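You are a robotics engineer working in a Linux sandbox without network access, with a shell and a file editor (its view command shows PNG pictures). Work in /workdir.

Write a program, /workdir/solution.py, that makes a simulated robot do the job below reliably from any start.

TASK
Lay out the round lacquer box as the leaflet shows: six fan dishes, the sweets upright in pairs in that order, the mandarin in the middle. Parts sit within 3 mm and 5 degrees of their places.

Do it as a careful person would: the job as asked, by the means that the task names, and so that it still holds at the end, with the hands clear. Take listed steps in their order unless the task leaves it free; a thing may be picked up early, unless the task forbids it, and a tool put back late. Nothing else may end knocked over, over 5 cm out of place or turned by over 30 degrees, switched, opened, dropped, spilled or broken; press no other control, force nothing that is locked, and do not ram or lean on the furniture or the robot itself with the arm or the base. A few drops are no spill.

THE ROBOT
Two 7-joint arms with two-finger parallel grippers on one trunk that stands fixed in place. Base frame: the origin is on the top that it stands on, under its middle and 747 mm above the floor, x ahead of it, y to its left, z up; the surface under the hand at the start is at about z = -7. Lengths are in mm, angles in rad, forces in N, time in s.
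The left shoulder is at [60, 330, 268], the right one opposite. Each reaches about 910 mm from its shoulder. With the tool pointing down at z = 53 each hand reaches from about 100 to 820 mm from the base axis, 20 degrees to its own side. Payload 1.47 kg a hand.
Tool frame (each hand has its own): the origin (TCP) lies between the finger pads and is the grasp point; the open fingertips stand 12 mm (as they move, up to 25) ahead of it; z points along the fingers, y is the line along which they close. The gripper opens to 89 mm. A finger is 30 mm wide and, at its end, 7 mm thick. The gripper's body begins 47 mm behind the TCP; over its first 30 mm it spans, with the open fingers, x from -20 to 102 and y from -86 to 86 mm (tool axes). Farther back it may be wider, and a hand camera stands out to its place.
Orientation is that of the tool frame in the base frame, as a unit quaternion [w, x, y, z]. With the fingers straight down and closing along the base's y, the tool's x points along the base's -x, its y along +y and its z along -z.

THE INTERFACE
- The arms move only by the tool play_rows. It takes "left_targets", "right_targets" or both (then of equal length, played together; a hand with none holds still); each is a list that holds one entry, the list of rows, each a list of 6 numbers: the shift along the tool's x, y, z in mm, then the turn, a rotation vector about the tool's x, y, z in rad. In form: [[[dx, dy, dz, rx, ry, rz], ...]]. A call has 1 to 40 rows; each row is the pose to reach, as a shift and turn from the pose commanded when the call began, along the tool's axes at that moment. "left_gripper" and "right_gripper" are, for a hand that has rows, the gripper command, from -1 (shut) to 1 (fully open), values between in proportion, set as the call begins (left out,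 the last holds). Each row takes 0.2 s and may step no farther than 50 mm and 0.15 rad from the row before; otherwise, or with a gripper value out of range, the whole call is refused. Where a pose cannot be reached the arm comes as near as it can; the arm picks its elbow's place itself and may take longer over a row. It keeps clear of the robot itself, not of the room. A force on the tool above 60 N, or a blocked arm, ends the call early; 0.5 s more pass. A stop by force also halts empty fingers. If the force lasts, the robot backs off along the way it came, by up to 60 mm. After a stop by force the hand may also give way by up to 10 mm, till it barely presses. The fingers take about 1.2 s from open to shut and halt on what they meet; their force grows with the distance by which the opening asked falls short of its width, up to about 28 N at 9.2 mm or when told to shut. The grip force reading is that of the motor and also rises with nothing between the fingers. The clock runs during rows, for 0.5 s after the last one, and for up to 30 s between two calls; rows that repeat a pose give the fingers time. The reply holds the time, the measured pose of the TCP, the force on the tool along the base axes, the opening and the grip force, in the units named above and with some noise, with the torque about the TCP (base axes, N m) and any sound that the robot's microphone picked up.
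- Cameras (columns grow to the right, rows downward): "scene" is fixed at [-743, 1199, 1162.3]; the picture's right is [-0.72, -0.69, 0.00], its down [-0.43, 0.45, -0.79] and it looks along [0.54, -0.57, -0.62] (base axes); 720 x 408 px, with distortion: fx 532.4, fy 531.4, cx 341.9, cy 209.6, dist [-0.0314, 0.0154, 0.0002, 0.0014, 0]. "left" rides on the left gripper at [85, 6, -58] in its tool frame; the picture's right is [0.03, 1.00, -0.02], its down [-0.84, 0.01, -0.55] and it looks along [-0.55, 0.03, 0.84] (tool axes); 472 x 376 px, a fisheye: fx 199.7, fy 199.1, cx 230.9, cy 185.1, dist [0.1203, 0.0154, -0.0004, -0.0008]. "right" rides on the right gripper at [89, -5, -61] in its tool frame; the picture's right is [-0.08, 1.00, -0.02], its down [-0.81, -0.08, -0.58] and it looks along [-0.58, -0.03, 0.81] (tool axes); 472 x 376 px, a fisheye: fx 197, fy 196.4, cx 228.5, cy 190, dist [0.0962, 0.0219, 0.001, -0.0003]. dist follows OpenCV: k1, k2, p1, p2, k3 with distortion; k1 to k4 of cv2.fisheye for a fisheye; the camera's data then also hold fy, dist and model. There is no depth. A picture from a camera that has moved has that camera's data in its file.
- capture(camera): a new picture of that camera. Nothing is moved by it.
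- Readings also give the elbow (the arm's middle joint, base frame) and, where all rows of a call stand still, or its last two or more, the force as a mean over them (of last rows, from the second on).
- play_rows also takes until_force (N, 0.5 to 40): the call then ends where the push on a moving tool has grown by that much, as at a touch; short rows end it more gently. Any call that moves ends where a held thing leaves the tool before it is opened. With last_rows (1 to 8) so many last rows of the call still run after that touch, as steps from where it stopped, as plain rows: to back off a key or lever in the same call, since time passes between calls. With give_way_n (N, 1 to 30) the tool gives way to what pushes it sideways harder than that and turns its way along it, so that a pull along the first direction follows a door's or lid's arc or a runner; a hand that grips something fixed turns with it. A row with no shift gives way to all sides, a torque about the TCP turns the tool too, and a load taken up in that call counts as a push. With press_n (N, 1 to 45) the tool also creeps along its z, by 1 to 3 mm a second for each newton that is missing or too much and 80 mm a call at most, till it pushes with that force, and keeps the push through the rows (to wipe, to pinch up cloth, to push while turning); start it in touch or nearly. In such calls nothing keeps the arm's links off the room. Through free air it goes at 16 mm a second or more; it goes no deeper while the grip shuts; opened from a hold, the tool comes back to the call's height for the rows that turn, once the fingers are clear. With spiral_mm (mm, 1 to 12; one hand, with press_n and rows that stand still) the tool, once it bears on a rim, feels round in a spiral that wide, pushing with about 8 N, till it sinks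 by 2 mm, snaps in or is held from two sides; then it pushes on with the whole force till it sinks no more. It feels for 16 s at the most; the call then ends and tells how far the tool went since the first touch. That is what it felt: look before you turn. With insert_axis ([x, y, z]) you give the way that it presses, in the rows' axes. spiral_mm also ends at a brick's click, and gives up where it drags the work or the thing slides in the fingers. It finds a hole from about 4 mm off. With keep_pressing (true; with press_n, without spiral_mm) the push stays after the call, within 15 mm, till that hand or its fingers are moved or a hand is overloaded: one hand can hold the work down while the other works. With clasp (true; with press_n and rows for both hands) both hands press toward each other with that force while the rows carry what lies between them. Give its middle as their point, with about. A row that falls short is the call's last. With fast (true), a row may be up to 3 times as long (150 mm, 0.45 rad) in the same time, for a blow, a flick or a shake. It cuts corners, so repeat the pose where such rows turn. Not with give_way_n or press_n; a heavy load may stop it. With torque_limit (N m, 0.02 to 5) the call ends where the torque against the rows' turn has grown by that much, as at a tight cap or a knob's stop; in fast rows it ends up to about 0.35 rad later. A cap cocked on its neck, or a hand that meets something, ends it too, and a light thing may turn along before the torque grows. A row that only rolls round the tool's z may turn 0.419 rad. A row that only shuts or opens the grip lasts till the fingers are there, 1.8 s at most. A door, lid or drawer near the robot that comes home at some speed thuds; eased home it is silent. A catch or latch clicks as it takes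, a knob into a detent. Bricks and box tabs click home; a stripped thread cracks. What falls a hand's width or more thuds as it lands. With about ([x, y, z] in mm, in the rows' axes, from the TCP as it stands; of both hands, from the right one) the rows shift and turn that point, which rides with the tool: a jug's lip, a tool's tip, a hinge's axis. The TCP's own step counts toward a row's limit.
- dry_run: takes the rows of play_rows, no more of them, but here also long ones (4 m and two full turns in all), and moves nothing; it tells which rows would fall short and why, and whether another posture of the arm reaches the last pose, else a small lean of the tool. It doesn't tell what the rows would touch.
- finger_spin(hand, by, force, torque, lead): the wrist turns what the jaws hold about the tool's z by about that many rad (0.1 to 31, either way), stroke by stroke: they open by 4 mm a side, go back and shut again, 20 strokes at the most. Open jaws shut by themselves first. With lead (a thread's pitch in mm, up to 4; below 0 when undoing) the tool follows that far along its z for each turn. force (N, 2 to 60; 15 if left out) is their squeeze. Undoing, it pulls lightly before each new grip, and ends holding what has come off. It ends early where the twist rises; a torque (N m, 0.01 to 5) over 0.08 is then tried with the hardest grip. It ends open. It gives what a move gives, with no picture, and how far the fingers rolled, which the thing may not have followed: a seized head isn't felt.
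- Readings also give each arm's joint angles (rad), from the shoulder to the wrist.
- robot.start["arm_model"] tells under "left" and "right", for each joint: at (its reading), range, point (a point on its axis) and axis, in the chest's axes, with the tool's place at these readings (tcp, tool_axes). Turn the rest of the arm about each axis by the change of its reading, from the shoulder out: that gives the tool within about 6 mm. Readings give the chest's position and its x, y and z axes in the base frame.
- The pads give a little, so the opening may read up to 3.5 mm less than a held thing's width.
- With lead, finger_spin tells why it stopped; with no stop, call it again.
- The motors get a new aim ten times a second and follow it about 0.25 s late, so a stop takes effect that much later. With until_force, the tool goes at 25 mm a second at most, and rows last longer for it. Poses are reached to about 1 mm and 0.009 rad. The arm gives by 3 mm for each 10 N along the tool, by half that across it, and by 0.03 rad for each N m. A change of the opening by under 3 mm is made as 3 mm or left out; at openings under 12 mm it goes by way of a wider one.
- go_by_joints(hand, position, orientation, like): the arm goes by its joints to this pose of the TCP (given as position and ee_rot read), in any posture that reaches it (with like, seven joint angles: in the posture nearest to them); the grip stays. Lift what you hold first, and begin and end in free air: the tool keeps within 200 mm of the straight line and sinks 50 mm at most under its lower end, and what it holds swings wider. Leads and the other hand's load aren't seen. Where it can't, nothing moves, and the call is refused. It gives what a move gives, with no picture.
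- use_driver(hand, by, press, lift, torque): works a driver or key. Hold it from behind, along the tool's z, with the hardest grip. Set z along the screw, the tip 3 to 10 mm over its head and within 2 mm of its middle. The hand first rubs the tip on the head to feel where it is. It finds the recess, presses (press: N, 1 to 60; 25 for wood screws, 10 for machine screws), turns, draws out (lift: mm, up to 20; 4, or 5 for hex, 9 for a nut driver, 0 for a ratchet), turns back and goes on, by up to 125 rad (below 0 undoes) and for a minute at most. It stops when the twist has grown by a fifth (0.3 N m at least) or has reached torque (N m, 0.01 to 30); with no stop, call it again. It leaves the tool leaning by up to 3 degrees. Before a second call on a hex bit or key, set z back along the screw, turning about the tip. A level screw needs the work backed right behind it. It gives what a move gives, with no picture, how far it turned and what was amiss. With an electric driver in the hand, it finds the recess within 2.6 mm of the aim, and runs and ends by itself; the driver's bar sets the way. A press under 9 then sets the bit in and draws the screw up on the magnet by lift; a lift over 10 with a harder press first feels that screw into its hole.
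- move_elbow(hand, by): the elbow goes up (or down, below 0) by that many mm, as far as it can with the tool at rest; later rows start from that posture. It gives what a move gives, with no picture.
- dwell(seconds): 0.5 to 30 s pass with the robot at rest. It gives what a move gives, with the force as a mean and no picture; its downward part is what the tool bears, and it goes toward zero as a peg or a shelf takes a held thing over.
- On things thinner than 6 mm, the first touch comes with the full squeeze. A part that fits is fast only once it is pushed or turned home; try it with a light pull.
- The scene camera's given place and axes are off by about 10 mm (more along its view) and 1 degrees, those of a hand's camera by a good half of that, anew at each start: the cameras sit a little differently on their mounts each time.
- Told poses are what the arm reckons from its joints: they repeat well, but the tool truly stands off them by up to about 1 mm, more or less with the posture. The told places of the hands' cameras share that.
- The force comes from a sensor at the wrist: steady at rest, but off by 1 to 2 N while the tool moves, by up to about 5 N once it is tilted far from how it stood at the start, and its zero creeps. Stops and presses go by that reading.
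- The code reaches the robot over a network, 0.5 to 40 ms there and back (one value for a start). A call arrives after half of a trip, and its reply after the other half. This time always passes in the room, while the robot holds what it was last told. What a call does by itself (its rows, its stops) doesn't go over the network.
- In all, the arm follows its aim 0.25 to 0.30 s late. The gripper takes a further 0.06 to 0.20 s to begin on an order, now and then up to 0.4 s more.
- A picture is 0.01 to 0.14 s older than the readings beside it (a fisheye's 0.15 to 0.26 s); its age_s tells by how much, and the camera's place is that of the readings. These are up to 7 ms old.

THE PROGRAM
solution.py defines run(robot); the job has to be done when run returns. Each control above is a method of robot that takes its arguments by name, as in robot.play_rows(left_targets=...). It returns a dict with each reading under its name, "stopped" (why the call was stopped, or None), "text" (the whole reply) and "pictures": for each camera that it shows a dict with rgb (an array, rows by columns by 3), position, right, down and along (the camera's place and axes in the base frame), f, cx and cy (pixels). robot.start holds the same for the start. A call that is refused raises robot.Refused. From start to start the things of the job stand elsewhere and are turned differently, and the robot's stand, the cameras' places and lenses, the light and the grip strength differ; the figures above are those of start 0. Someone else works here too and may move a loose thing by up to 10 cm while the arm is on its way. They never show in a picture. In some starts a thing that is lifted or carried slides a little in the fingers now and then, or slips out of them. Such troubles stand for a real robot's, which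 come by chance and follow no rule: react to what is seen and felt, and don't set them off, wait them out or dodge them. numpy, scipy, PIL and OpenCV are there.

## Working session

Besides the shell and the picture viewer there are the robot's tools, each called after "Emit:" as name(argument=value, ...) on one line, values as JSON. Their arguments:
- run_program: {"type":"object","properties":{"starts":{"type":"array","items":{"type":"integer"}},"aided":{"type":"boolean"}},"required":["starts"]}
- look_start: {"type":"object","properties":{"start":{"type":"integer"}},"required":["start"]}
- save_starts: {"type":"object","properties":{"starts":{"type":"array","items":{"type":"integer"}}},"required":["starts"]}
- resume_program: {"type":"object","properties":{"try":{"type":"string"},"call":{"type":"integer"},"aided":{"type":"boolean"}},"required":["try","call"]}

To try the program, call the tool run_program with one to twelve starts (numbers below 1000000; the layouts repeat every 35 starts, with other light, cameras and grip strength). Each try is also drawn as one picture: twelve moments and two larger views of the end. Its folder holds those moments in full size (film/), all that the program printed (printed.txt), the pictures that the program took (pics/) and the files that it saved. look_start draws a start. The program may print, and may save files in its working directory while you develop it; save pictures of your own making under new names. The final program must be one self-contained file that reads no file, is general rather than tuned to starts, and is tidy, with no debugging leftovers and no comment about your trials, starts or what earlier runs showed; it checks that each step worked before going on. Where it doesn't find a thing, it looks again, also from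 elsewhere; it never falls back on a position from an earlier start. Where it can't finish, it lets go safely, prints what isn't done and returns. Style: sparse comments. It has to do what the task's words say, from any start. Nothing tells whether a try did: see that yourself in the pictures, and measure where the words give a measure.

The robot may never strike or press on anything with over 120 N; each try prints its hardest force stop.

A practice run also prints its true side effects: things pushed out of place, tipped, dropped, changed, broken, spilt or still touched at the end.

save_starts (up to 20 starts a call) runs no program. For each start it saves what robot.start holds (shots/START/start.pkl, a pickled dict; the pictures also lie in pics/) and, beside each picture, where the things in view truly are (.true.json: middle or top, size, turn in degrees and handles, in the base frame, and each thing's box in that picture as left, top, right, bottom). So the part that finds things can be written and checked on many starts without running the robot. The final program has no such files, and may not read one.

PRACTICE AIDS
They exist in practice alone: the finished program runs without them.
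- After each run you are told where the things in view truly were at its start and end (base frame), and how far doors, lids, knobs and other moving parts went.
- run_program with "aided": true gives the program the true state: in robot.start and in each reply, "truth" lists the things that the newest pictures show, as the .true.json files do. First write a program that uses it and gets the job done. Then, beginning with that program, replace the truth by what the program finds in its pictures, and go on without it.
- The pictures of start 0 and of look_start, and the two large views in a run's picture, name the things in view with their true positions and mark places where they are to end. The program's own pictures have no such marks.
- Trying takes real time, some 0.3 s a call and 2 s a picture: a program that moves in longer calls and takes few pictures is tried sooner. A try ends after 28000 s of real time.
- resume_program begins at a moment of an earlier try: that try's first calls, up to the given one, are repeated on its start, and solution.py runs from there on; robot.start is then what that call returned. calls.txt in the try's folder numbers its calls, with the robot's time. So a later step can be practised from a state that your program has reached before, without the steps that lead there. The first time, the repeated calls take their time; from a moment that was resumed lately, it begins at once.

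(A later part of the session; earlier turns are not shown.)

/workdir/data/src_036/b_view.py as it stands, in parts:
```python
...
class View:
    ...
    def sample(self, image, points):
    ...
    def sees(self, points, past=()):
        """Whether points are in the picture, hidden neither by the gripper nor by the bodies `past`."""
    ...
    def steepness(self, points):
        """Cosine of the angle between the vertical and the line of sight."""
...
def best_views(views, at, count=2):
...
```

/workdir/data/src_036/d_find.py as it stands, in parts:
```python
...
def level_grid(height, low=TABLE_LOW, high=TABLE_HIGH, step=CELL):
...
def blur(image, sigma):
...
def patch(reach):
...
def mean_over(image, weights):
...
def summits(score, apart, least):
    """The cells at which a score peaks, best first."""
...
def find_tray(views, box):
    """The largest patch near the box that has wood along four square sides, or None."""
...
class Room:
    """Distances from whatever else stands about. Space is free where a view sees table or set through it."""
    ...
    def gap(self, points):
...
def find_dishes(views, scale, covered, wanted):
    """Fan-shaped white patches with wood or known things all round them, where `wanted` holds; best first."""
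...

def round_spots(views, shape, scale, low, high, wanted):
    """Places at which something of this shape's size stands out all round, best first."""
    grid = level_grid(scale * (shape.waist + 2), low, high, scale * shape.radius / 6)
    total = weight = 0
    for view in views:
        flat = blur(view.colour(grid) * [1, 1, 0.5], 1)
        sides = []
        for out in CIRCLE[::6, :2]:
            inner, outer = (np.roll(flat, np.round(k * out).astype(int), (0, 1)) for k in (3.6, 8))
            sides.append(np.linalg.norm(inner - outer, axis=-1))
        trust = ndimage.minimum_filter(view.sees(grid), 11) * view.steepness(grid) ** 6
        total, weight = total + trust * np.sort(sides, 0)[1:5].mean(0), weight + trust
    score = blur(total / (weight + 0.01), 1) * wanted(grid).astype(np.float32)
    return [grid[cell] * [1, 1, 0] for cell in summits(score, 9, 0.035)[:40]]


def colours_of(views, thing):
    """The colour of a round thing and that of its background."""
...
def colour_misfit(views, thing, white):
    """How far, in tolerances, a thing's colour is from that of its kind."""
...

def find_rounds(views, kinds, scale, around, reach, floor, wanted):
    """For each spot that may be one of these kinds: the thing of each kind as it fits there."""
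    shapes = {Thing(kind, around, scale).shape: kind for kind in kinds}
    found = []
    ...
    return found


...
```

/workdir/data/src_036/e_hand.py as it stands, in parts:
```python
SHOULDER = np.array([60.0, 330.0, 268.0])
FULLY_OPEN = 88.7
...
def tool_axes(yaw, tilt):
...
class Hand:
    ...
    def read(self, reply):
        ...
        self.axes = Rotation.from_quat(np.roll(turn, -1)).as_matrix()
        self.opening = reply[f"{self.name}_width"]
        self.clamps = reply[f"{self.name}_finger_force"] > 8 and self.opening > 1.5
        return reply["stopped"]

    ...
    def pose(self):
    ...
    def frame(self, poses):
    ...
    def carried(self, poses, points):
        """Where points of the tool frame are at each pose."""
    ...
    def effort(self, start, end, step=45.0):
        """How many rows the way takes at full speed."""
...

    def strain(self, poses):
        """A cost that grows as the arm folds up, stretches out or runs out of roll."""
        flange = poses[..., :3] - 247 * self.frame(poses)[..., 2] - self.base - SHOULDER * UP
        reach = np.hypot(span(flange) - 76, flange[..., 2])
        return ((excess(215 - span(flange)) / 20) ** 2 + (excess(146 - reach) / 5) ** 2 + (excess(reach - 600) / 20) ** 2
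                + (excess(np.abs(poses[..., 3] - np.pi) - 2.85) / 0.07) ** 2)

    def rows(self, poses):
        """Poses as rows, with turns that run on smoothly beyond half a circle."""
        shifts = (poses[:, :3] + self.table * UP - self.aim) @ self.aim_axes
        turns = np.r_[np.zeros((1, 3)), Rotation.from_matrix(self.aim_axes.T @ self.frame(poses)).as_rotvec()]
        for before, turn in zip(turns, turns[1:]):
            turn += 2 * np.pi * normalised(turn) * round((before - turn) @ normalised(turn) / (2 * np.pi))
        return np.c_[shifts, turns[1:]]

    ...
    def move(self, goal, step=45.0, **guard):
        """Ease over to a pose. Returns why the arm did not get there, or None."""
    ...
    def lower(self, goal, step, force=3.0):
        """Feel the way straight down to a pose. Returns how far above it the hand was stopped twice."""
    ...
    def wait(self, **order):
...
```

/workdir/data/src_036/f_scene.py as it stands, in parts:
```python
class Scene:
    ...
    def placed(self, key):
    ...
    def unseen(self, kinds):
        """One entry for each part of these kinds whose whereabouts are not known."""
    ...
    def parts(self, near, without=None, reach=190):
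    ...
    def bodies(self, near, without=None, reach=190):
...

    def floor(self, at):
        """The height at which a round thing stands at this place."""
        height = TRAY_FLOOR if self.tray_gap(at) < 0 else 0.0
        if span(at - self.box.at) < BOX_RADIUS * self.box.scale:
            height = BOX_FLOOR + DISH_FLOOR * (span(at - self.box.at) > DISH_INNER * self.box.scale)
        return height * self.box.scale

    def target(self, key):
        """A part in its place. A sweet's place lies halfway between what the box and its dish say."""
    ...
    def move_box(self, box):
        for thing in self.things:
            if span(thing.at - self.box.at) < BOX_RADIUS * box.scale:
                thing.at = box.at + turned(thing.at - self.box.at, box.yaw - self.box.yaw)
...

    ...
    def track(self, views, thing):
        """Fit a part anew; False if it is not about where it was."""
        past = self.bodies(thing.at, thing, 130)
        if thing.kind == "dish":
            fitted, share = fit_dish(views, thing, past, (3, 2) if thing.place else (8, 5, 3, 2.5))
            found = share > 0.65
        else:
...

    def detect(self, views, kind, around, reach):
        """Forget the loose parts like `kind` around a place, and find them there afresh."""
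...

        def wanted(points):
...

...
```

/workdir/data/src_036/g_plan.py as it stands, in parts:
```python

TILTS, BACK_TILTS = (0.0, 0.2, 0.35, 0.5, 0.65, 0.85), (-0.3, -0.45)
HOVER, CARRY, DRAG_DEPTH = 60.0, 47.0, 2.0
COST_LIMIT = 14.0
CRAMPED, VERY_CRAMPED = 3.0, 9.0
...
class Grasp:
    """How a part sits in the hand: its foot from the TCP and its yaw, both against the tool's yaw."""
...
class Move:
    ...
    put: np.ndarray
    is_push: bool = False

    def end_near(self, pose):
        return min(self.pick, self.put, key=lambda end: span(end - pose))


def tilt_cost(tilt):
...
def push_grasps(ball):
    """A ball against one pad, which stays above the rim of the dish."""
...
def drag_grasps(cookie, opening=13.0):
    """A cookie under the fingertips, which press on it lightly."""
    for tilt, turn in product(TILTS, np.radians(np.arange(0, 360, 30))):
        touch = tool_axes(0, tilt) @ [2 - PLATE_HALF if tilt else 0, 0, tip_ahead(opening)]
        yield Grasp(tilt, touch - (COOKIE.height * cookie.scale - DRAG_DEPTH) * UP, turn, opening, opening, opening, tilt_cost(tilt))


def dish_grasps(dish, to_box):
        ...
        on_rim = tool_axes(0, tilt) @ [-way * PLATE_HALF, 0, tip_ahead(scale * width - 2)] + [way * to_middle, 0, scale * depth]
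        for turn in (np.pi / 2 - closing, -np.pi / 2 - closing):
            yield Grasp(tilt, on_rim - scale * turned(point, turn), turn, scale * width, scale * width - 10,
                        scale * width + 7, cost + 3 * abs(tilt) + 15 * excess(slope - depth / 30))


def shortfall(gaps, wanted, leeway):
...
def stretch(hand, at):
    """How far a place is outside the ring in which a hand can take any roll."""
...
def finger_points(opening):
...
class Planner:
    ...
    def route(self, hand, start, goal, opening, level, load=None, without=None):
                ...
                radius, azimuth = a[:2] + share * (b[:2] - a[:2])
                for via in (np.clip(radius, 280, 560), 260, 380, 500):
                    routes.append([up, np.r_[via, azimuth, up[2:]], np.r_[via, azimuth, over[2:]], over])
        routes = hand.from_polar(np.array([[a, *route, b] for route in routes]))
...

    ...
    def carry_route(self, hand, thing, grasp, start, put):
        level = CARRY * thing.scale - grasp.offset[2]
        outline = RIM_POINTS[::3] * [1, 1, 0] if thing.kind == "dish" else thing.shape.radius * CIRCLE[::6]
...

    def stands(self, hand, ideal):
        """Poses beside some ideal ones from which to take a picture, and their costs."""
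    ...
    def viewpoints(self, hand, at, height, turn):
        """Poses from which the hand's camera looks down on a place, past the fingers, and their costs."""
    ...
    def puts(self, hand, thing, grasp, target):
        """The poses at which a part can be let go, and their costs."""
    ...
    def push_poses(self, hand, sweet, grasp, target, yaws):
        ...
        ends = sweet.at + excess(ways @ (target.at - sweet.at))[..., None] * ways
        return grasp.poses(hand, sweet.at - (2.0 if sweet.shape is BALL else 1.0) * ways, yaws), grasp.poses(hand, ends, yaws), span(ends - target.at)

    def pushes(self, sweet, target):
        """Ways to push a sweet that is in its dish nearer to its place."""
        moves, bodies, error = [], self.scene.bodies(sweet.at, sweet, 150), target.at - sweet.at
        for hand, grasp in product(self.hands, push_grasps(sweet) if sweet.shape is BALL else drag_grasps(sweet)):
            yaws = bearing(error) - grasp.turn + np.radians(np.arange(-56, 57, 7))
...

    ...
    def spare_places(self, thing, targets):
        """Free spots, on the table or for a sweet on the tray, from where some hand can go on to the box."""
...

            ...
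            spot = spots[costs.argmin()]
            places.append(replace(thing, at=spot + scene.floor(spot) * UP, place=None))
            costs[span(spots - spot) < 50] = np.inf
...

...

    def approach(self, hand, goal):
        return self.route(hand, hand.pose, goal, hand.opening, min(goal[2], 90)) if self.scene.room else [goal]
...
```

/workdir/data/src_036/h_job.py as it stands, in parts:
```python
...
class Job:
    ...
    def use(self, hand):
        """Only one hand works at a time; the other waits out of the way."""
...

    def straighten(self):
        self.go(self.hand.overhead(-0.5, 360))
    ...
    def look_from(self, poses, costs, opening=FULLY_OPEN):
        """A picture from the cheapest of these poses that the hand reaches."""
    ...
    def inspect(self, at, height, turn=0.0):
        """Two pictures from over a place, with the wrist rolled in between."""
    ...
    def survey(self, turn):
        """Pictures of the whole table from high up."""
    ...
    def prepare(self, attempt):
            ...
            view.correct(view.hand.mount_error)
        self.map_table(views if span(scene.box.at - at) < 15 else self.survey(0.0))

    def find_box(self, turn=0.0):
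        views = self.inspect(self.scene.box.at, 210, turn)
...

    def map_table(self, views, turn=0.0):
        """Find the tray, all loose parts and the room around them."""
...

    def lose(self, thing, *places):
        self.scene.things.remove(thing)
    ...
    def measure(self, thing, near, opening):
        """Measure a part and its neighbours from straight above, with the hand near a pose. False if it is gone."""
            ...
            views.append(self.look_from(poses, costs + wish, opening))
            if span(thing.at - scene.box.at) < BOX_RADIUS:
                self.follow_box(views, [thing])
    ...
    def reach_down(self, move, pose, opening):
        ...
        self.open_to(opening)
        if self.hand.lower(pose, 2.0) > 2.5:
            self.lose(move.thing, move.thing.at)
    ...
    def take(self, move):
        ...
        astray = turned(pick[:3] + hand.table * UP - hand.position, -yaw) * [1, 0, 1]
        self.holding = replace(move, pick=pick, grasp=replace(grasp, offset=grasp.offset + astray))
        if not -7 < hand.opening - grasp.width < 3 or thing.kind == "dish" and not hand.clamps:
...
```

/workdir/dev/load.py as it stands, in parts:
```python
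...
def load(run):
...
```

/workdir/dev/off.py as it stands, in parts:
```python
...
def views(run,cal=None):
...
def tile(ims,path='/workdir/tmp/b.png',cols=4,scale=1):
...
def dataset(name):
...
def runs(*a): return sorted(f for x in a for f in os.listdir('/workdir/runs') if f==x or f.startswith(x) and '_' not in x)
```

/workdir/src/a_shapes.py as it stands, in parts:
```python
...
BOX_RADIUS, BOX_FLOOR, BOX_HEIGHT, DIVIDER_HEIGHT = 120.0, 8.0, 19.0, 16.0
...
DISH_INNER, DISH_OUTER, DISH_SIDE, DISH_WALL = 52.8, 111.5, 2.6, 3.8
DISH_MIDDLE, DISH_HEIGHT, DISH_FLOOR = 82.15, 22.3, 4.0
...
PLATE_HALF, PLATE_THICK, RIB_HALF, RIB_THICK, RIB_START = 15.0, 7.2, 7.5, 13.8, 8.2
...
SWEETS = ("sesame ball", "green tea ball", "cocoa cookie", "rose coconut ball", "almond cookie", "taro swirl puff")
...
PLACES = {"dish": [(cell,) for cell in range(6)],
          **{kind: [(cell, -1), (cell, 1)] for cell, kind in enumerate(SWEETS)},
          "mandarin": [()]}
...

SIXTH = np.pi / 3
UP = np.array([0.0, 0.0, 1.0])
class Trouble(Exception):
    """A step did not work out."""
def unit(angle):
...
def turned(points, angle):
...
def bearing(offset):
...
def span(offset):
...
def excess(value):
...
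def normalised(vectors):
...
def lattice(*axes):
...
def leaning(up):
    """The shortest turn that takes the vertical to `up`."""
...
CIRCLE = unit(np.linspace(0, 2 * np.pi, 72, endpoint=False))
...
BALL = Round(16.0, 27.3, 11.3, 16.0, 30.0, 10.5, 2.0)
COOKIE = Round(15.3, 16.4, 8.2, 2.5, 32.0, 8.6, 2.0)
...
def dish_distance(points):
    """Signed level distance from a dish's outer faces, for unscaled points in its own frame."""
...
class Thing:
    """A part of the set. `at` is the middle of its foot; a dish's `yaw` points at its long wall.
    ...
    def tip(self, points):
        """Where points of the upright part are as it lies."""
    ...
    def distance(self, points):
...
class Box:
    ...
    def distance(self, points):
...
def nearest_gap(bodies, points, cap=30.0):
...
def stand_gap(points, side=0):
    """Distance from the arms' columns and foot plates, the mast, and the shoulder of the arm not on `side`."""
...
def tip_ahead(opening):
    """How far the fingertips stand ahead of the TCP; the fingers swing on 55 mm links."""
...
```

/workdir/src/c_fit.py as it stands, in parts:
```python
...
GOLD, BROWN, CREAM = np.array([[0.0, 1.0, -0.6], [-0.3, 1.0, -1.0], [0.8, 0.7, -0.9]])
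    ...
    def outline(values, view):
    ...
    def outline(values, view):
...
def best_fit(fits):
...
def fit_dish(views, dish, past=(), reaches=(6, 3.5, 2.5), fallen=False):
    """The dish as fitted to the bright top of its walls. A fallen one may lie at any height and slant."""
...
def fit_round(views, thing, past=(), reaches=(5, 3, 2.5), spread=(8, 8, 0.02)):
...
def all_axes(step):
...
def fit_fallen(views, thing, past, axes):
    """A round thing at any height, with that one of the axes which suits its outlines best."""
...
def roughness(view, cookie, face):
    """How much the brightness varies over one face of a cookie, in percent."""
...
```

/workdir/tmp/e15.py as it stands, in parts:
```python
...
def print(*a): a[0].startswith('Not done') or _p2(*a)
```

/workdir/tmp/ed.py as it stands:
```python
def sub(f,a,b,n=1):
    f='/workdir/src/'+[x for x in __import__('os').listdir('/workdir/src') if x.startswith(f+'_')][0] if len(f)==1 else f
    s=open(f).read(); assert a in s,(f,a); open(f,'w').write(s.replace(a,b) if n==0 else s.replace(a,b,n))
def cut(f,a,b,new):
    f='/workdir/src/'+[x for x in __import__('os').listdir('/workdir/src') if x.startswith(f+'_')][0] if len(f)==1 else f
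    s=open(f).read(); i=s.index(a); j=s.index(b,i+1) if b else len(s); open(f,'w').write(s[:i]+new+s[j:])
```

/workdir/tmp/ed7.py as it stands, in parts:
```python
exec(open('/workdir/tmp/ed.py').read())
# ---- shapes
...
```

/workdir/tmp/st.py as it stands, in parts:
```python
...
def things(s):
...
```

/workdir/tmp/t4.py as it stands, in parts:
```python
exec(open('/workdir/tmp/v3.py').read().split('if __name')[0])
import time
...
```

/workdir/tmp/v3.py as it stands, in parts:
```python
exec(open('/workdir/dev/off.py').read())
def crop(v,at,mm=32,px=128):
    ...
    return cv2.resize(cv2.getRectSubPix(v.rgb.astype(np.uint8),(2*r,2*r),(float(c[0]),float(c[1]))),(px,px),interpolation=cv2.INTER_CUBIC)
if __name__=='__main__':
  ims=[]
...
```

```bash
cd /workdir && printf '\n\n' >> src/c_fit.py && cat > tmp/t5.py <<'E'
exec(open('/workdir/tmp/v3.py').read().split('if __name')[0])
A1,A2=all_axes(0.6),all_axes(0.22); G=lattice(np.arange(-12, 12.1, 0.5), np.arange(-12, 12.1, 0.5), [COOKIE.waist])[:, :, 0]; C=[]
for name in runs('035'):
    D = dataset(name)
    for e in D.x:
        t = Thing(e['kind'], e['at'], e['scale']); V = [D.views[i] for i in e['v']]
        if t.shape is not COOKIE: continue
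        t.at = round_spots(V[:1], BALL, t.scale, t.at[:2] - 100, t.at[:2] + 100, lambda p: span(p - t.at) < 60)[0]
        f,s = best_fit([fit_fallen(V[1:], replace(t,at=t.at+z*UP), (), A1) for z in range(-3, 36, 5)])
        for _ in range(2): f,s = fit_fallen(V[1:], f, (), A2)
        if abs(f.up[2])>0.9: f,s=fit_fallen(V[1:], f, (), UP[None])
        C.append((name[9:],t.kind[:2],e['true2'] and e['true2']['tilt'],[[v.sample(v.rgb,f.middle+f.scale*G@leaning(g*f.up).T) for v in V[1:] if normalised(v.position-f.middle)@f.up*g>0.35] for g in ((1,-1) if f.up@e['up']>0 else (-1,1))]))
pickle.dump(C,open('tmp/cook2.pkl','wb'))
E
python tmp/t5.py; cat > tmp/t6.py <<'E'
exec(open('/workdir/dev/off.py').read())
C=pickle.load(open('tmp/cook2.pkl','rb')); G=lattice(np.arange(-12, 12.1, 0.5), np.arange(-12, 12.1, 0.5), [0])[:, :, 0]
def f(im,r,a,b):
    L=np.log(im.sum(2)+10); m=span(G)<r; x,y=(blur(L*m,s)[m]/blur(m,s)[m] for s in (a,b)); return 100*np.std(x-y)
for p in ((9,1.4,4),(9,2,4),(7.5,1.4,5)):
    print(p,' | '.join(f'{n}{k}{t} '+';'.join(f'{np.median([f(i,*p) for i in I]):.1f}' for I in F if I) for n,k,t,F in sorted(C,key=lambda c:(c[1],len(c[3][0])%4,c[2] or 0))))
tile([I[0] for n,k,t,F in sorted(C,key=lambda c:(c[1],len(c[3][0])%4,c[2] or 0)) for I in F if I],cols=10,scale=2)
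E
python tmp/t6.py
```

```text
(9, 1.4, 4) 14alNone 2.7 | 14alNone 1.0 | 14alNone 1.1 | 27alNone 3.6 | 14alNone 3.3;2.4 | 27alNone 4.7;1.6 | 14co0 3.2 | 22co0 4.2 | 25co0 2.7 | 27co0 3.0 | 22co180 2.6 | 25co180 1.5 | 27co180 1.4 | 14co91 3.0;2.4 | 22co91 3.3;3.8 | 22co91 4.5;3.1 | 25co91 2.6;2.5 | 25co91 2.4;2.4 | 27co91 4.0;2.1 | 27co91 3.8;1.9
(9, 2, 4) 14alNone 2.0 | 14alNone 0.8 | 14alNone 0.8 | 27alNone 2.5 | 14alNone 2.5;1.9 | 27alNone 3.2;1.2 | 14co0 2.3 | 22co0 3.0 | 25co0 1.9 | 27co0 2.1 | 22co180 1.9 | 25co180 1.1 | 27co180 1.1 | 14co91 2.1;1.6 | 22co91 2.2;2.7 | 22co91 3.2;2.0 | 25co91 1.8;1.7 | 25co91 1.7;1.7 | 27co91 2.8;1.6 | 27co91 2.7;1.3
(7.5, 1.4, 5) 14alNone 3.2 | 14alNone 1.4 | 14alNone 1.4 | 27alNone 3.9 | 14alNone 3.5;3.1 | 27alNone 5.2;1.7 | 14co0 3.1 | 22co0 5.4 | 25co0 3.1 | 27co0 3.6 | 22co180 3.0 | 25co180 2.0 | 27co180 2.0 | 14co91 3.2;3.1 | 22co91 3.6;4.7 | 22co91 4.7;3.5 | 25co91 3.2;2.3 | 25co91 2.6;2.9 | 27co91 4.5;2.5 | 27co91 4.2;2.0
```

View /workdir/tmp/b.png

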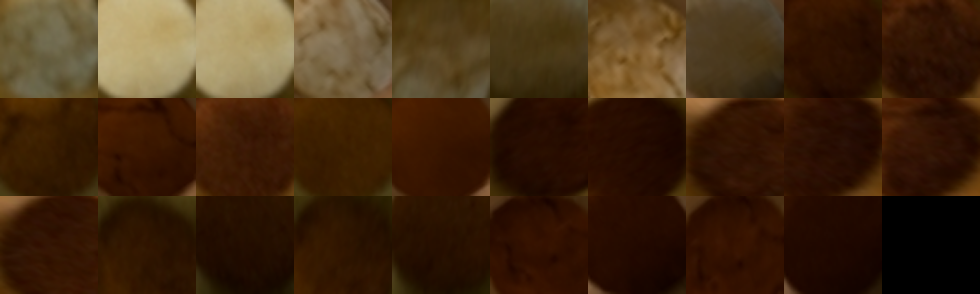

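```bash
cd /workdir && cat > tmp/t7.py <<'E'
exec(open('/workdir/tmp/v3.py').read().split('if __name')[0])
A1,A2=all_axes(0.6),all_axes(0.22)
for name in runs('035'):
    D = dataset(name); o=[]
    for e in D.x:
        t = Thing(e['kind'], e['at'], e['scale']); V = [D.views[i] for i in e['v']]
        if t.shape is not COOKIE: continue
        t.at = round_spots(V[:1], BALL, t.scale, t.at[:2] - 100, t.at[:2] + 100, lambda p: span(p - t.at) < 60)[0]
        f,s = best_fit([fit_fallen(V, replace(t,at=t.at+z*UP), (), A1) for z in range(-3, 36, 5)])
        for _ in range(2): f,s = fit_fallen(V, f, (), A2)
        if abs(f.up[2])>0.9: f,s=fit_fallen(V, f, (), UP[None]); o.append(f"{t.kind[:2]}{e['true2'] and e['true2']['tilt']} {roughness(V[0],f,UP):.1f} z{f.at[2]:.1f}")
    print(name,o)
for name in runs('034','036'):
    try: D=dataset(name)
    except Exception as x: continue
    R={}
    for e in D.track:
        if e.was.kind!='dish' and e.was.shape is COOKIE and e.ok and e.v[0].steepness(e.now.at)>0.99: R.setdefault((e.was.kind[:2],e.was.place is not None),[]).append(roughness(e.v[0],e.now,UP))
    print(name,' '.join(f'{k[0]}{"D" if k[1] else "T"} {min(v):.1f}-{max(v):.1f}' for k,v in sorted(R.items())))
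E
python tmp/t7.py
```

```text
035_start14 ['co0 5.4 z-0.6', 'alNone 2.5 z0.6', 'alNone 0.8 z2.1', 'alNone 0.9 z2.5']
035_start22 ['co180 2.4 z0.5', 'co0 5.4 z-1.5']
035_start25 ['co0 5.1 z-0.8', 'co180 1.7 z0.7']
035_start27 ['co0 6.2 z-1.0', 'co180 1.6 z1.2', 'alNone 3.2 z-0.3']
034_start14 alT 2.5-2.9 alD 1.8-3.0 coT 5.4-5.5 coD 5.3-6.4
034_start17 alT 3.2-4.7 alD 1.6-6.7 coT 6.9-7.0 coD 6.9-7.4
034_start18 alT 3.9-4.6 alD 4.1-5.0 coT 5.9-6.4 coD 5.7-7.1
034_start20 alT 3.3-5.4 alD 3.6-5.1 coT 1.9-7.0 coD 1.7-7.0
034_start21 alT 2.0-3.0 alD 2.1-5.2 coT 6.4-6.6 coD 6.5-7.6
034_start22 alT 3.4-3.5 alD 2.0-3.1 coT 5.3-5.6 coD 5.5-6.0
034_start25 alT 2.3-3.5 alD 1.0-4.0 coT 5.3-5.9 coD 5.2-5.8
034_start26 alT 2.7-3.8 alD 2.8-5.6 coT 5.4-6.1 coD 6.1-6.4
034_start27 alT 4.5-5.0 alD 2.8-4.3 coT 5.9-6.8 coD 5.9-7.0
034_start31 coT 6.6-7.2 coD 6.0-7.5
034_start6 alT 3.9-4.1 alD 2.2-4.5 coT 5.3-5.3 coD 5.0-5.9
034_start8 alT 3.5-5.0 alD 3.8-5.7 coT 5.9-6.1 coD 5.5-6.3
036_start11 alT 4.0-4.0 alD 2.0-3.7 coT 5.8-5.8 coD 5.2-5.9
036_start17 alT 2.9-2.9 alD 1.7-2.6 coT 7.0-7.0 coD 7.3-8.1
036_start18 alT 4.0-4.0 alD 4.1-4.1 coT 6.2-6.2 coD 6.1-6.7
036_start6 alT 3.8-3.8 alD 3.3-4.2 coT 4.7-5.1 coD 5.9-7.6
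```

```bash
cd /workdir && cat > tmp/ed8.py <<'E'
exec(open('/workdir/tmp/ed.py').read())
sub('a','''SIXTH = np.pi / 3''','''# The brightness of a cookie's cracked top varies by more percent than this, that of its underside by less.
ROUGHNESS = {"cocoa cookie": 3.4, "almond cookie": 1.4}

SIXTH = np.pi / 3''')
s=open('src/c_fit.py').read().rstrip('\n')+'''


def top_face(views, cookie):
    """The cookie's axis, pointing out of the face that is the rougher one."""
    def rough(face):
        facing = [normalised(view.position - cookie.middle) @ face for view in views]
        return roughness(views[np.argmax(facing)], cookie, face) if max(facing) > 0.35 else ROUGHNESS[cookie.kind]
    return max(cookie.up, -cookie.up, key=rough)


def lie_of_round(views, guesses, past, floor):
    """How a fallen round thing lies. A ball stands lowest when it is on its flat underside."""
    axes = all_axes(0.22)
    thing, share = best_fit(fit_fallen(views, guess, past, all_axes(0.6)) for guess in guesses)
    for _ in range(2):
        thing, share = fit_fallen(views, thing, past, axes)
    if thing.shape is BALL and thing.at[2] > floor(thing.at) + 1.6:
        thing, _ = fit_fallen(views, thing, past, axes[axes[:, 2] < 0.7])
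    elif thing.shape is not COOKIE or abs(thing.up[2]) > 0.95:
        thing, _ = fit_fallen(views, thing, past, UP[None])
    return replace(thing, up=top_face(views, thing)) if thing.shape is COOKIE else thing, share


def lie_of_dish(views, guesses, past):
    dish, share = best_fit(fit_dish(views, guess, past, (9, 6, 4, 2.5), fallen=True) for guess in guesses)
    return replace(dish, up=UP) if span(dish.up) < 0.05 else dish, share


'''
open('src/c_fit.py','w').write(s)
sub('d','''def round_spots(''','''def rim_spots(views, scale, around, reach, known):
    """Dishes that may lie on other things, by the bright lines of their rims; best first."""
    yaws, found = np.radians(np.arange(0, 360, 6)), []
    rims = [excess(3 - np.abs(dish_distance(turned(patch(34) * 2 / scale, -yaw)) + DISH_WALL / 2)) for yaw in yaws]
    for height in (0, 9, 18, 27):
        grid = level_grid(height + DISH_HEIGHT * scale, around - reach - 60, around + reach + 60, 2.0)
        lines = [cv2.morphologyEx(blur(view.sample(view.rgb, grid) @ CREAM, 0.6), cv2.MORPH_TOPHAT, np.ones((5, 5))) for view in views]
        seen = np.array([view.sees(grid) for view in views])
        lines = (np.clip(lines, 0, 12) * seen).sum(0) / np.maximum(seen.sum(0), 1)
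        for dish in known:
            eye = views[0].position
            rim = eye + (grid - eye) * (eye - dish.middle)[2] / (eye - grid)[..., 2:]
            lines = np.where(dish.distance(rim) < 3, np.minimum(lines, 3), lines)
        scores = np.dstack([mean_over(lines, rim) for rim in rims])
        found += [Thing("dish", grid[cell] - DISH_HEIGHT * scale * UP, scale, yaws[scores[cell].argmax()], belief=scores[cell].max())
                  for cell in summits(scores.max(2), 10, 4)[:3]]
    return sorted(found, key=lambda dish: -dish.belief)


def round_spots(''')
E
python tmp/ed8.py; cat > tmp/t8.py <<'E'
exec(open('/workdir/dev/off.py').read())
import time
for name in ('036_start18','034_start21','032_start24','032_start15'):
    try: D=dataset(name)
    except Exception as x: print(name,x); continue
    for e in D.detect:
        if e.kind=='dish' and e.reach==150:
            t=time.time(); K=[d for d in e.things if d.kind=='dish']; F=rim_spots(e.v,e.box.scale,e.around*[1,1,0],150,K); print(name,e.around,f'{time.time()-t:.1f}')
            for d in F[:5]:
                f,s=fit_dish(e.v,d,(),(6,4,2.5),True); print('   ',d.at,f'{d.yaw:.2f} b{d.belief:.1f} ->',f.at,f.up[:2],f'{s:.2f}')
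E
python tmp/t8.py
```

```text
036_start18 [387.48 330.64  -0.  ] 0.6
    [593.48 204.64   9.  ] 1.68 b8.2 -> [582.83 215.31  22.14] [ 0.05 -0.11] 0.30
    [593.48 198.64   0.  ] 1.47 b8.0 -> [600.64 191.15  -7.84] [-0.1   0.02] 0.30
    [561.48 194.64   9.  ] 2.09 b7.8 -> [564.78 190.88   3.4 ] [-0.05  0.1 ] 0.57
    [557.48 238.64   0.  ] 3.56 b7.7 -> [550.28 243.69   8.14] [ 0.02 -0.03] 0.57
    [527.48 250.64  18.  ] 1.05 b7.7 -> [525.29 252.63  19.94] [-0.    0.06] 0.57
036_start18 [155.8    3.69  51.41] 0.6
    [153.8    1.69   9.  ] 3.04 b9.3 -> [151.55  -0.69  25.27] [ 0.1  -0.32] 0.89
    [149.8    1.69  18.  ] 3.04 b9.2 -> [151.54  -0.68  25.22] [ 0.09 -0.31] 0.89
    [151.8    1.69  27.  ] 3.04 b9.1 -> [151.55  -0.72  25.31] [ 0.1  -0.32] 0.89
    [153.8    1.69   0.  ] 3.04 b8.6 -> [154.69   1.64   7.07] [0.01 0.01] 1.00
    [173.8  -64.31   9.  ] 3.98 b7.0 -> [169.99 -70.2  -10.01] [-0.33  0.07] 0.60
036_start18 [240.52 421.13   0.  ] 0.6
    [240.52 423.13   0.  ] 2.93 b9.2 -> [241.51 423.99  -0.27] [0.02 0.04] 1.00
    [242.52 425.13   9.  ] 2.93 b7.8 -> [241.51 424.    -0.26] [0.02 0.04] 1.00
    [270.52 631.13  27.  ] 0.00 b6.6 -> [273.58 627.2   31.59] [-0.18  0.02] 0.25
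    [276.52 625.13  18.  ] 1.05 b6.1 -> [273.01 645.02  -2.25] [ 0.09 -0.08] 0.36
    [274.52 627.13   9.  ] 5.34 b5.7 -> [273.4  629.69   1.77] [-0.18 -0.08] 0.24
034_start21 [350.8   63.71  -0.  ] 0.6
    [354.8   53.71   0.  ] 0.10 b10.1 -> [355.5   53.62  -0.4 ] [0.01 0.05] 1.00
    [354.8   53.71   9.  ] 0.10 b8.7 -> [355.5   53.62  -0.39] [0.01 0.05] 1.00
    [ 544.8  -136.29    0.  ] 3.04 b6.3 -> [ 546.83 -135.2    -5.43] [ 0.14 -0.11] 0.71
    [550.8  -62.29   9.  ] 1.05 b5.9 -> [552.77 -64.68   4.86] [-0.03 -0.07] 0.34
    [552.8  -60.29  18.  ] 1.05 b5.8 -> [553.44 -60.66  19.86] [-0.12 -0.09] 0.25
032_start24 [ 309.76 -114.07   -0.01] 0.6
    [ 305.76 -114.07    0.  ] 0.00 b9.2 -> [ 305.11 -113.81   -0.  ] [0.03 0.01] 0.97
    [ 305.76 -114.07    9.  ] 0.00 b8.3 -> [ 305.11 -113.81    0.  ] [0.03 0.01] 0.97
    [ 459.76 -260.07   27.  ] 3.14 b8.0 -> [ 455.78 -254.67   32.31] [0.15 0.03] 0.51
    [ 477.76 -260.07    9.  ] 1.05 b7.9 -> [ 485.05 -267.64   -6.37] [0.04 0.22] 0.64
    [ 475.76 -256.07   18.  ] 1.15 b7.8 -> [ 470.95 -244.95   31.91] [-0.38 -0.28] 0.63
032_start24 [592.14 -86.59  -0.  ] 0.6
    [598.14 -84.59   0.  ] 3.46 b9.5 -> [599.49 -85.13  -0.06] [ 0.03 -0.04] 1.00
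    [598.14 -84.59   9.  ] 3.46 b8.6 -> [599.5  -85.14  -0.05] [ 0.03 -0.04] 1.00
    [600.14 -80.59  18.  ] 3.35 b6.4 -> [599.49 -85.13  -0.05] [ 0.03 -0.04] 1.00
    [600.14 -78.59  27.  ] 3.35 b5.9 -> [599.49 -85.12  -0.07] [ 0.03 -0.03] 1.00
    [ 398.14 -286.59   27.  ] 5.65 b5.4 -> [ 401.39 -286.41   22.02] [-0.06 -0.36] 0.17
032_start15 [220.77   1.69  -0.  ] 0.6
    [218.77   1.69   0.  ] 0.00 b8.6 -> [219.65   2.13   0.34] [0.02 0.02] 1.00
    [218.77   1.69   9.  ] 0.00 b8.0 -> [219.65   2.14   0.35] [0.02 0.03] 1.00
    [218.77  -2.31  18.  ] 0.00 b5.8 -> [219.67   2.03   0.34] [0.01 0.01] 1.00
    [216.77   7.69  27.  ] 0.10 b5.3 -> [219.51   2.51   1.98] [-0.03  0.03] 0.72
    [208.77 205.69  18.  ] 2.62 b4.9 -> [207.7  206.3   15.79] [-0.05  0.03] 0.31
032_start15 [219.84   1.83  -0.  ] 0.6
    [271.84 -74.17   0.  ] 0.00 b7.7 -> [272.38 -74.49  -0.14] [-0.07 -0.02] 0.94
    [269.84 -72.17   9.  ] 0.00 b6.9 -> [272.36 -74.47  -0.07] [-0.07 -0.02] 0.94
    [267.84 -72.17  18.  ] 0.00 b5.9 -> [272.03 -74.35   1.63] [-0.02  0.03] 0.69
    [ 383.84 -198.17    9.  ] 3.04 b5.3 -> [ 388.29 -199.57    3.41] [-0.    0.09] 0.39
    [275.84 -56.17  27.  ] 5.24 b5.1 -> [275.63 -54.18  30.14] [-0.04 -0.07] 0.30
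```

```bash
cd /workdir && cat > tmp/ed9.py <<'E'
exec(open('/workdir/tmp/ed.py').read())
sub('d','''    """Dishes that may lie on other things, by the bright lines of their rims; best first."""''','''    """Places at which the bright lines of a rim suggest a further dish, which may lie on other things."""''')
sub('d',''', yaws[scores[cell].argmax()], belief=scores[cell].max())''',''', yaws[scores[cell].argmax()])''')
sub('d','''                  for cell in summits(scores.max(2), 10, 4)[:3]]
    return sorted(found, key=lambda dish: -dish.belief)''','''                  for cell in summits(scores.max(2) * (span(grid - around) < reach), 10, 4)[:3]]
    return found''')
cut('d','def find_rounds(',None,'''def find_rounds(views, kinds, scale, around, reach, floor, wanted, least=0.68):
    """For each spot that may be one of these kinds: the thing of each kind as it fits there."""
    shapes = {Thing(kind, around, scale).shape: kind for kind in kinds}
    found = []
    for spot in round_spots(views, next(iter(shapes)), scale, around[:2] - reach, around[:2] + reach, wanted):
        fits = {shape: fit_round(best_views(views, spot), Thing(kind, spot + floor(spot) * UP, scale))
                for shape, kind in shapes.items()}
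        if any(share > least and wanted(thing.at) for thing, share in fits.values()):
            fits = [fits[Thing(kind, spot, scale).shape] for kind in kinds]
            found.append([replace(thing, kind=kind, belief=share) for kind, (thing, share) in zip(kinds, fits)])
    return found


def unlikeness(views, thing, white):
    return colour_misfit(best_views(views, thing.at), thing, white) + 4 * (1 - thing.belief)


def name_rounds(views, found, white):
    """Share the kinds out among the spots, by colour and outline."""
    if not found:
        return []
    costs = np.array([[unlikeness(views, thing, white) for thing in fits] for fits in found])
    pairs = zip(*optimize.linear_sum_assignment(np.minimum(costs, 5)))
    return [found[spot][kind] for spot, kind in pairs if costs[spot, kind] < 5]


''')
cut('f','    def detect(',None,'''    def vacancy(self, kind, around, reach):
        """A test for the places around here at which there may be a further part of this kind."""
        known = [thing.at for thing in self.things if kind == "dish" or thing.kind != "dish"]

        def vacant(points):
            apart = np.min([span(points - at) for at in known] + [stand_gap(points + 20 * UP) + 15], 0)
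            return (span(points - around) < reach + 10) & (apart > 18) & (self.room.gap(points + 140 * UP) > 0)
        return vacant

    def detect(self, views, kinds, around, reach):
        """Forget the loose parts of these kinds around a place, and find those that stand there afresh."""
        self.things = [thing for thing in self.things if thing.kind not in kinds or self.in_box(thing.at) or span(thing.at - around) > reach]
        scale, missing, vacant = self.box.scale, self.unseen(kinds), self.vacancy(kinds[0], around, reach)
        if "dish" in missing:
            self.things += find_dishes(views, scale, self.covered, vacant)[:len(missing)]
        elif missing:
            spots = find_rounds(views, missing, scale, around, reach + 40, self.floor, vacant)
            if len(missing) > 6 and len(spots) > 6:
                self.white = np.median([colours_of(views, fits[0])[1, :2] for fits in spots[:10]], 0)
            self.things += name_rounds(views, spots, self.white)

    def guesses(self, views, kind, around, reach):
        """What may be a missing part of this kind, however it lies; best first."""
        if kind == "dish":
            known = [thing for thing in self.things if thing.kind == kind]
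            fits = [fit_dish(best_views(views, spot.at), spot, fallen=True) for spot in rim_spots(views, self.box.scale, around, reach, known)]
            return [dish for dish, share in sorted(fits, key=lambda fit: -fit[1]) if share > 0.65]
        spots = find_rounds(views, [kind], self.box.scale, around, reach + 40, self.floor, self.vacancy(kind, around, reach), 0.2)
        costs = {thing: unlikeness(views, thing, self.white) for thing, in spots}
        return sorted((thing for thing in costs if costs[thing] < 7), key=costs.get)

    def confirm(self, views, guess, eye):
        """Fit a guess at any height on the line of sight to it, and keep it if it is what it seemed."""
        past, sight = self.bodies(guess.at, None, 130), (eye - guess.middle) / (eye - guess.middle)[2]
        guesses = [guess] + [replace(guess, at=guess.at + (height - guess.at[2]) * sight, up=UP) for height in range(0, 46, 5)]
        if guess.kind == "dish":
            thing, share = lie_of_dish(views, guesses[:8:2], ())
            floor, found = min(self.floor(thing.at), BOX_FLOOR * thing.scale), share > 0.6
        else:
            thing, share = lie_of_round(views, guesses, past, self.floor)
            floor, found = self.floor(thing.at), unlikeness(views[:1], replace(thing, belief=share), self.white) < 6.5 and share > 0.4
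        if found and all(np.linalg.norm(thing.middle - other.middle) > 12 for other in self.things if other.extent < 2 * thing.extent):
            if not thing.tipped and thing.at[2] < floor + 2.5:
                thing.at[2] = floor
                misses = {key: span(self.target(key).at - thing.at) for key in PLACES[thing.kind] if not self.placed(key)}
                thing.place = min((key for key in misses if misses[key] < 28), key=misses.get, default=None)
            self.things.append(thing)


''')
sub('f','''    def floor(self, at):''','''    def in_box(self, at):
        return span(at - self.box.at) < BOX_RADIUS * self.box.scale

    def astray(self, thing):
        """Whether a loose part has to go to a free spot before it can be put in its place."""
        return thing.tipped or self.in_box(thing.at) or thing.at[2] > self.floor(thing.at) + 1

    def floor(self, at):''')
sub('f','''        if span(at - self.box.at) < BOX_RADIUS * self.box.scale:
            height''','''        if self.in_box(at):
            height''')
sub('f','''            if span(thing.at - self.box.at) < BOX_RADIUS * box.scale:''','''            if self.in_box(thing.at):''')
sub('f','''        past = self.bodies(thing.at, thing, 130)
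        if thing.kind == "dish":''','''        past = self.bodies(thing.at, thing, 130)
        if thing.tipped:
            return True
        if thing.kind == "dish":''')
# ---- hand
sub('e','''        self.opening = reply[f"{self.name}_width"]
        self.clamps = reply[f"{self.name}_finger_force"] > 8 and self.opening > 1.5
''','''        self.opening, self.grip = reply[f"{self.name}_width"], reply[f"{self.name}_finger_force"]
        self.clamps = self.grip > 8 and self.opening > 1.5
''')
cut('e','    def strain(','    def rows(','''    def strain(self, poses):
        """A cost that grows as the arm folds up, stretches out, runs out of roll or straightens its wrist."""
        ahead = self.frame(poses)[..., 2]
        flange = poses[..., :3] - 247 * ahead - self.base - SHOULDER * UP
        out, up = span(flange) - 76, flange[..., 2]
        reach = np.hypot(out, up)
        forearm = np.arctan2(up, out) - np.arccos(np.minimum((reach ** 2 + 186 ** 2) / (702 * reach), 1)) - 0.22
        ahead = turned(ahead, -bearing(flange))
        bend = ahead[..., 0] * np.sin(forearm) - ahead[..., 2] * np.cos(forearm) + np.abs(ahead[..., 1]) / 2
        overruns = ((139 - out) / 20, (146 - reach) / 5, (reach - 600) / 20, (np.abs(poses[..., 3] - np.pi) - 2.85) / 0.07, (0.22 - bend) / 0.15)
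        return sum(excess(overrun) ** 2 for overrun in overruns)

''')
sub('e','''    def straighten(self):''','''    def feels_load(self):
        """Whether the jaws press on anything; a soft thing does not show in every reading."""
        for _ in range(5):
            if self.grip < 0.25:
                self.wait()
        return self.grip >= 0.25

    def straighten(self):''')
# ---- planner
sub('g','''TILTS, BACK_TILTS = (0.0, 0.2, 0.35, 0.5, 0.65, 0.85), (-0.3, -0.45)
HOVER, CARRY, DRAG_DEPTH = 60.0, 47.0, 2.0''','''TILTS, BACK_TILTS = (0.0, 0.2, 0.35, 0.5, 0.65, 0.85), (-0.3, -0.45)
ROLLING_TILTS = (-0.45, -0.25, 0.0, 0.3, 0.6, 0.85, 1.05)
HOVER, CARRY = 60.0, 47.0''')
sub('g','''    is_push: bool = False
''','''    is_push: bool = False
    rolled: Grasp = None
''')
sub('g','''        touch = tool_axes(0, tilt) @ [2 - PLATE_HALF if tilt else 0, 0, tip_ahead(opening)]
        yield Grasp(tilt, touch - (COOKIE.height * cookie.scale - DRAG_DEPTH) * UP, turn, opening, opening, opening, tilt_cost(tilt))
''','''        touch = tool_axes(0, tilt) @ [-PLATE_HALF if tilt else 0, 0, tip_ahead(opening)]
        yield Grasp(tilt, touch - (COOKIE.height * cookie.scale - 1.7) * UP, turn, opening, opening, opening, tilt_cost(tilt))


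def rolling_grasps(sweet, along, depth):
    """A tipped sweet at the very tips, where it stays as the hand leans."""
    width = sweet.shape.width * sweet.scale
    tight = width - sweet.shape.squeeze - 0.5
    return [Grasp(tilt, tool_axes(0, tilt) @ [along, 0, tip_ahead(tight) - depth] + sweet.at - sweet.middle, 0.0,
                  width, tight, width + 8, 1.5 * (depth < 0)) for tilt in ROLLING_TILTS]
''')
sub('g','''        for turn in (np.pi / 2 - closing, -np.pi / 2 - closing):
            yield Grasp(tilt, on_rim - scale * turned(point, turn), turn,''','''        point = dish.tip(dish.at + scale * turned(point, dish.yaw)) - dish.at
        for turn in (np.pi / 2 - closing, -np.pi / 2 - closing):
            yield Grasp(tilt, on_rim - turned(point, turn - dish.yaw), turn,''')
sub('g','''                for via in (np.clip(radius, 280, 560), 260, 380, 500):
                    routes.append([up, np.r_[via, azimuth, up[2:]], np.r_[via, azimuth, over[2:]], over])''','''                for via, lean in product((np.clip(radius, 280, 560), 260, 380, 500), (1, 0) if max(a[4], b[4]) > 0.4 else (1,)):
                    routes.append([up, *(np.r_[via, azimuth, end[2:4], lean * end[4]] for end in (up, over)), over])''')
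sub('g','''        level = CARRY * thing.scale - grasp.offset[2]''','''        level = max(CARRY * thing.scale, thing.at[2] + 15) + 15 * thing.tipped - grasp.offset[2]''')
sub('g','''        return grasp.poses(hand, sweet.at - (2.0 if sweet.shape is BALL else 1.0) * ways, yaws), grasp.poses(hand, ends, yaws), span(ends - target.at)''','''        starts = sweet.at - (2.0 if grasp.width > sweet.extent else 0.6) * ways
        return grasp.poses(hand, starts, yaws), grasp.poses(hand, ends, yaws), span(ends - target.at)''')
sub('g','''        """Ways to push a sweet that is in its dish nearer to its place."""''','''        """Ways to slide a sweet nearer to a place."""''')
sub('g','''        for hand, grasp in product(self.hands, push_grasps(sweet) if sweet.shape is BALL else drag_grasps(sweet)):''','''        is_flat = sweet.shape is COOKIE and span(sweet.up) < 0.3
        for hand, grasp in product(self.hands, drag_grasps(sweet) if is_flat else push_grasps(sweet)):''')
sub('g','''at=spot + scene.floor(spot) * UP, place=None))''','''at=spot + scene.floor(spot) * UP, place=None, up=UP))''')
sub('g','''    def approach(self, hand, goal):''','''    def rolls(self, sweet, places):
        """Ways to set a tipped sweet down more upright, by leaning the hand that holds it."""
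        moves, unavoidable = [], max(np.arccos(sweet.up[2]) - 1.5, 0.15)
        yaws = bearing(sweet.up) + np.radians(np.arange(0, 360, 15))
        yaws = yaws[np.abs(unit(yaws + np.pi / 2) @ sweet.up) < (0.72 if sweet.shape is BALL else 0.4)]
        for hand, along, depth in product(self.hands, (-8, 4), (2, -3)):
            grasps = rolling_grasps(sweet, along, depth)
            ends = [min(((place, *put) for place in places for put in zip(*self.puts(hand, sweet, grasp, place))), key=lambda end: end[2])
                    for grasp in grasps]
            for grasp in grasps:
                picks, openings, pick_costs = self.picks(hand, sweet, grasp, yaws)
                pick_costs += shortfall(hand.carried(picks, finger_points(grasp.tight))[..., 2], self.scene.floor(sweet.at), 0.3)
                for rolled, (place, put, cost) in zip(grasps, ends):
                    lean = excess(np.arccos(0.999 * sweet.up @ hand.frame(picks) @ tool_axes(0, rolled.tilt)[2]) - unavoidable)
                    costs = grasp.cost + pick_costs + cost + np.minimum(8 * lean, 4 + lean)
                    moves += [Move(costs[k], hand, sweet, grasp, openings[k], picks[k], place, put, rolled=rolled)
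                              for k in np.argsort(costs)[:2] if costs[k] < COST_LIMIT]
        return moves

    def rescues(self, thing):
        """Ways to bring a fallen part to a free spot, or else to slide it clear of what is round it."""
        places = self.spare_places(thing, [self.scene.box])
        moves = places and (self.rolls(thing, places) if thing.tipped and thing.kind in SWEETS else self.moves([thing], places))
        if thing.kind in SWEETS and min((move.cost for move in moves), default=np.inf) > 8:
            spots = thing.middle + 7 * CIRCLE
            clearer = spots[nearest_gap(self.scene.bodies(thing.at, thing), spots).argmax()]
            moves += [replace(move, cost=move.cost + 8) for move in self.pushes(thing, replace(thing, at=clearer))]
        return moves

    def approach(self, hand, goal):''')
# ---- job
cut('h','    def map_table(','    def lose(','''    def map_table(self, views):
        """Find the tray, the parts that stand on the table and the room around them."""
        scene = self.scene
        scene.tray = find_tray(views, scene.box) or scene.tray
        if scene.tray is None:
            raise Trouble("the tray was not found")
        for kind in ("dish", "mandarin"):
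            scene.detect(views, [kind], scene.box.at, 650)
        scene.room = Room(views, scene.covered)

    def examine(self, guess, eye):
        """Look from above and from all round at what may be a missing part."""
        self.use(min(self.hands, key=lambda hand: stretch(hand, guess.at) + 0.5 * (hand is not self.hand)))
        hand, planner = self.hand, self.planner
        poses, costs = planner.viewpoints(hand, guess.at, 175, 0.0)
        views = [self.look_from(poses, costs + hand.effort(poses, hand.pose) / 8)]
        height = self.scene.floor(guess.at) + (62 if guess.kind in SWEETS else 100)
        for roll in sorted((0.8, 2.35, 3.9, 5.5), reverse=hand.pose[3] > np.pi):
            views.append(self.look_from(*planner.stands(hand, np.array([[*guess.at[:2], height, roll, 0.0]]))))
        self.scene.confirm(views, guess, eye)

    def recognise(self, views, kind, around, reach):
        """Check the known parts around a place, then examine what else is there. True if a part was found."""
        scene, tried = self.scene, []
        for thing in scene.parts(around, None, min(reach, 110)):
            if not scene.track(views, thing) and not self.measure(thing, self.hand.pose, FULLY_OPEN):
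                scene.things.remove(thing)
        known = len(scene.things)
        for guess in scene.guesses(views, kind, around, reach):
            if scene.unseen([kind]) and len(tried) < 3 and all(span(guess.at - at) > 15 for at in tried):
                tried.append(guess.at)
                self.examine(guess, best_views(views, guess.at)[0].position)
        return len(scene.things) > known

    def search(self, kind, attempt):
        """Look for a part where it may have got to, then in the box, on the tray and over the whole table."""
        scene, searched = self.scene, []
        for at in (*self.hints.pop(kind, ()), scene.box.at, scene.tray.at):
            at = scene.box.at if scene.in_box(at) else at
            if all(span(at - other) > 40 for other in searched):
                searched.append(at)
                views = self.find_box(attempt) if scene.in_box(at) else self.inspect(at, 220 + 5 * (attempt % 5), attempt)
                if self.recognise(views, kind, at, 170):
                    return
        views = self.survey(0.07 * (attempt % 4))
        self.map_table(views)
        if scene.unseen([kind]):
            self.recognise(views, kind, scene.box.at, 700)

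''')
sub('h','''        self.map_table(views if span(scene.box.at - at) < 15 else self.survey(0.0))
''','''        self.map_table(views if span(scene.box.at - at) < 15 else self.survey(0.0))
        scene.detect(self.inspect(scene.tray.at, 240), SWEETS, scene.tray.at, 170)
''')
sub('h','''            if span(thing.at - scene.box.at) < BOX_RADIUS:''','''            if scene.in_box(thing.at):''')
sub('h','''        if self.hand.lower(pose, 2.0) > 2.5:''','''        if self.hand.lower(pose, 2.0) > (3.5 if move.is_push else 2.5):''')
sub('h','''        self.holding = replace(move, pick=pick, grasp=replace(grasp, offset=grasp.offset + astray))''','''        grasp = move.rolled or grasp
        self.holding = replace(move, pick=pick, grasp=replace(grasp, offset=grasp.offset + astray))''')
E
python tmp/ed9.py; grep -n "" src/h_job.py | sed -n '/def seat/,/def turn_box/p' | head -5
```

```text
274:    def seat(self, move, asides, slack):
275:        """Lower a part till it bears, trying a little aside where it or a finger catches on an edge."""
276:        hand = self.hand
277:        above = hand.lower(raised(move.put, 16), 3.0) + 16
278:        for aside in [[0, 0]] + asides if above < 24 else []:
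```

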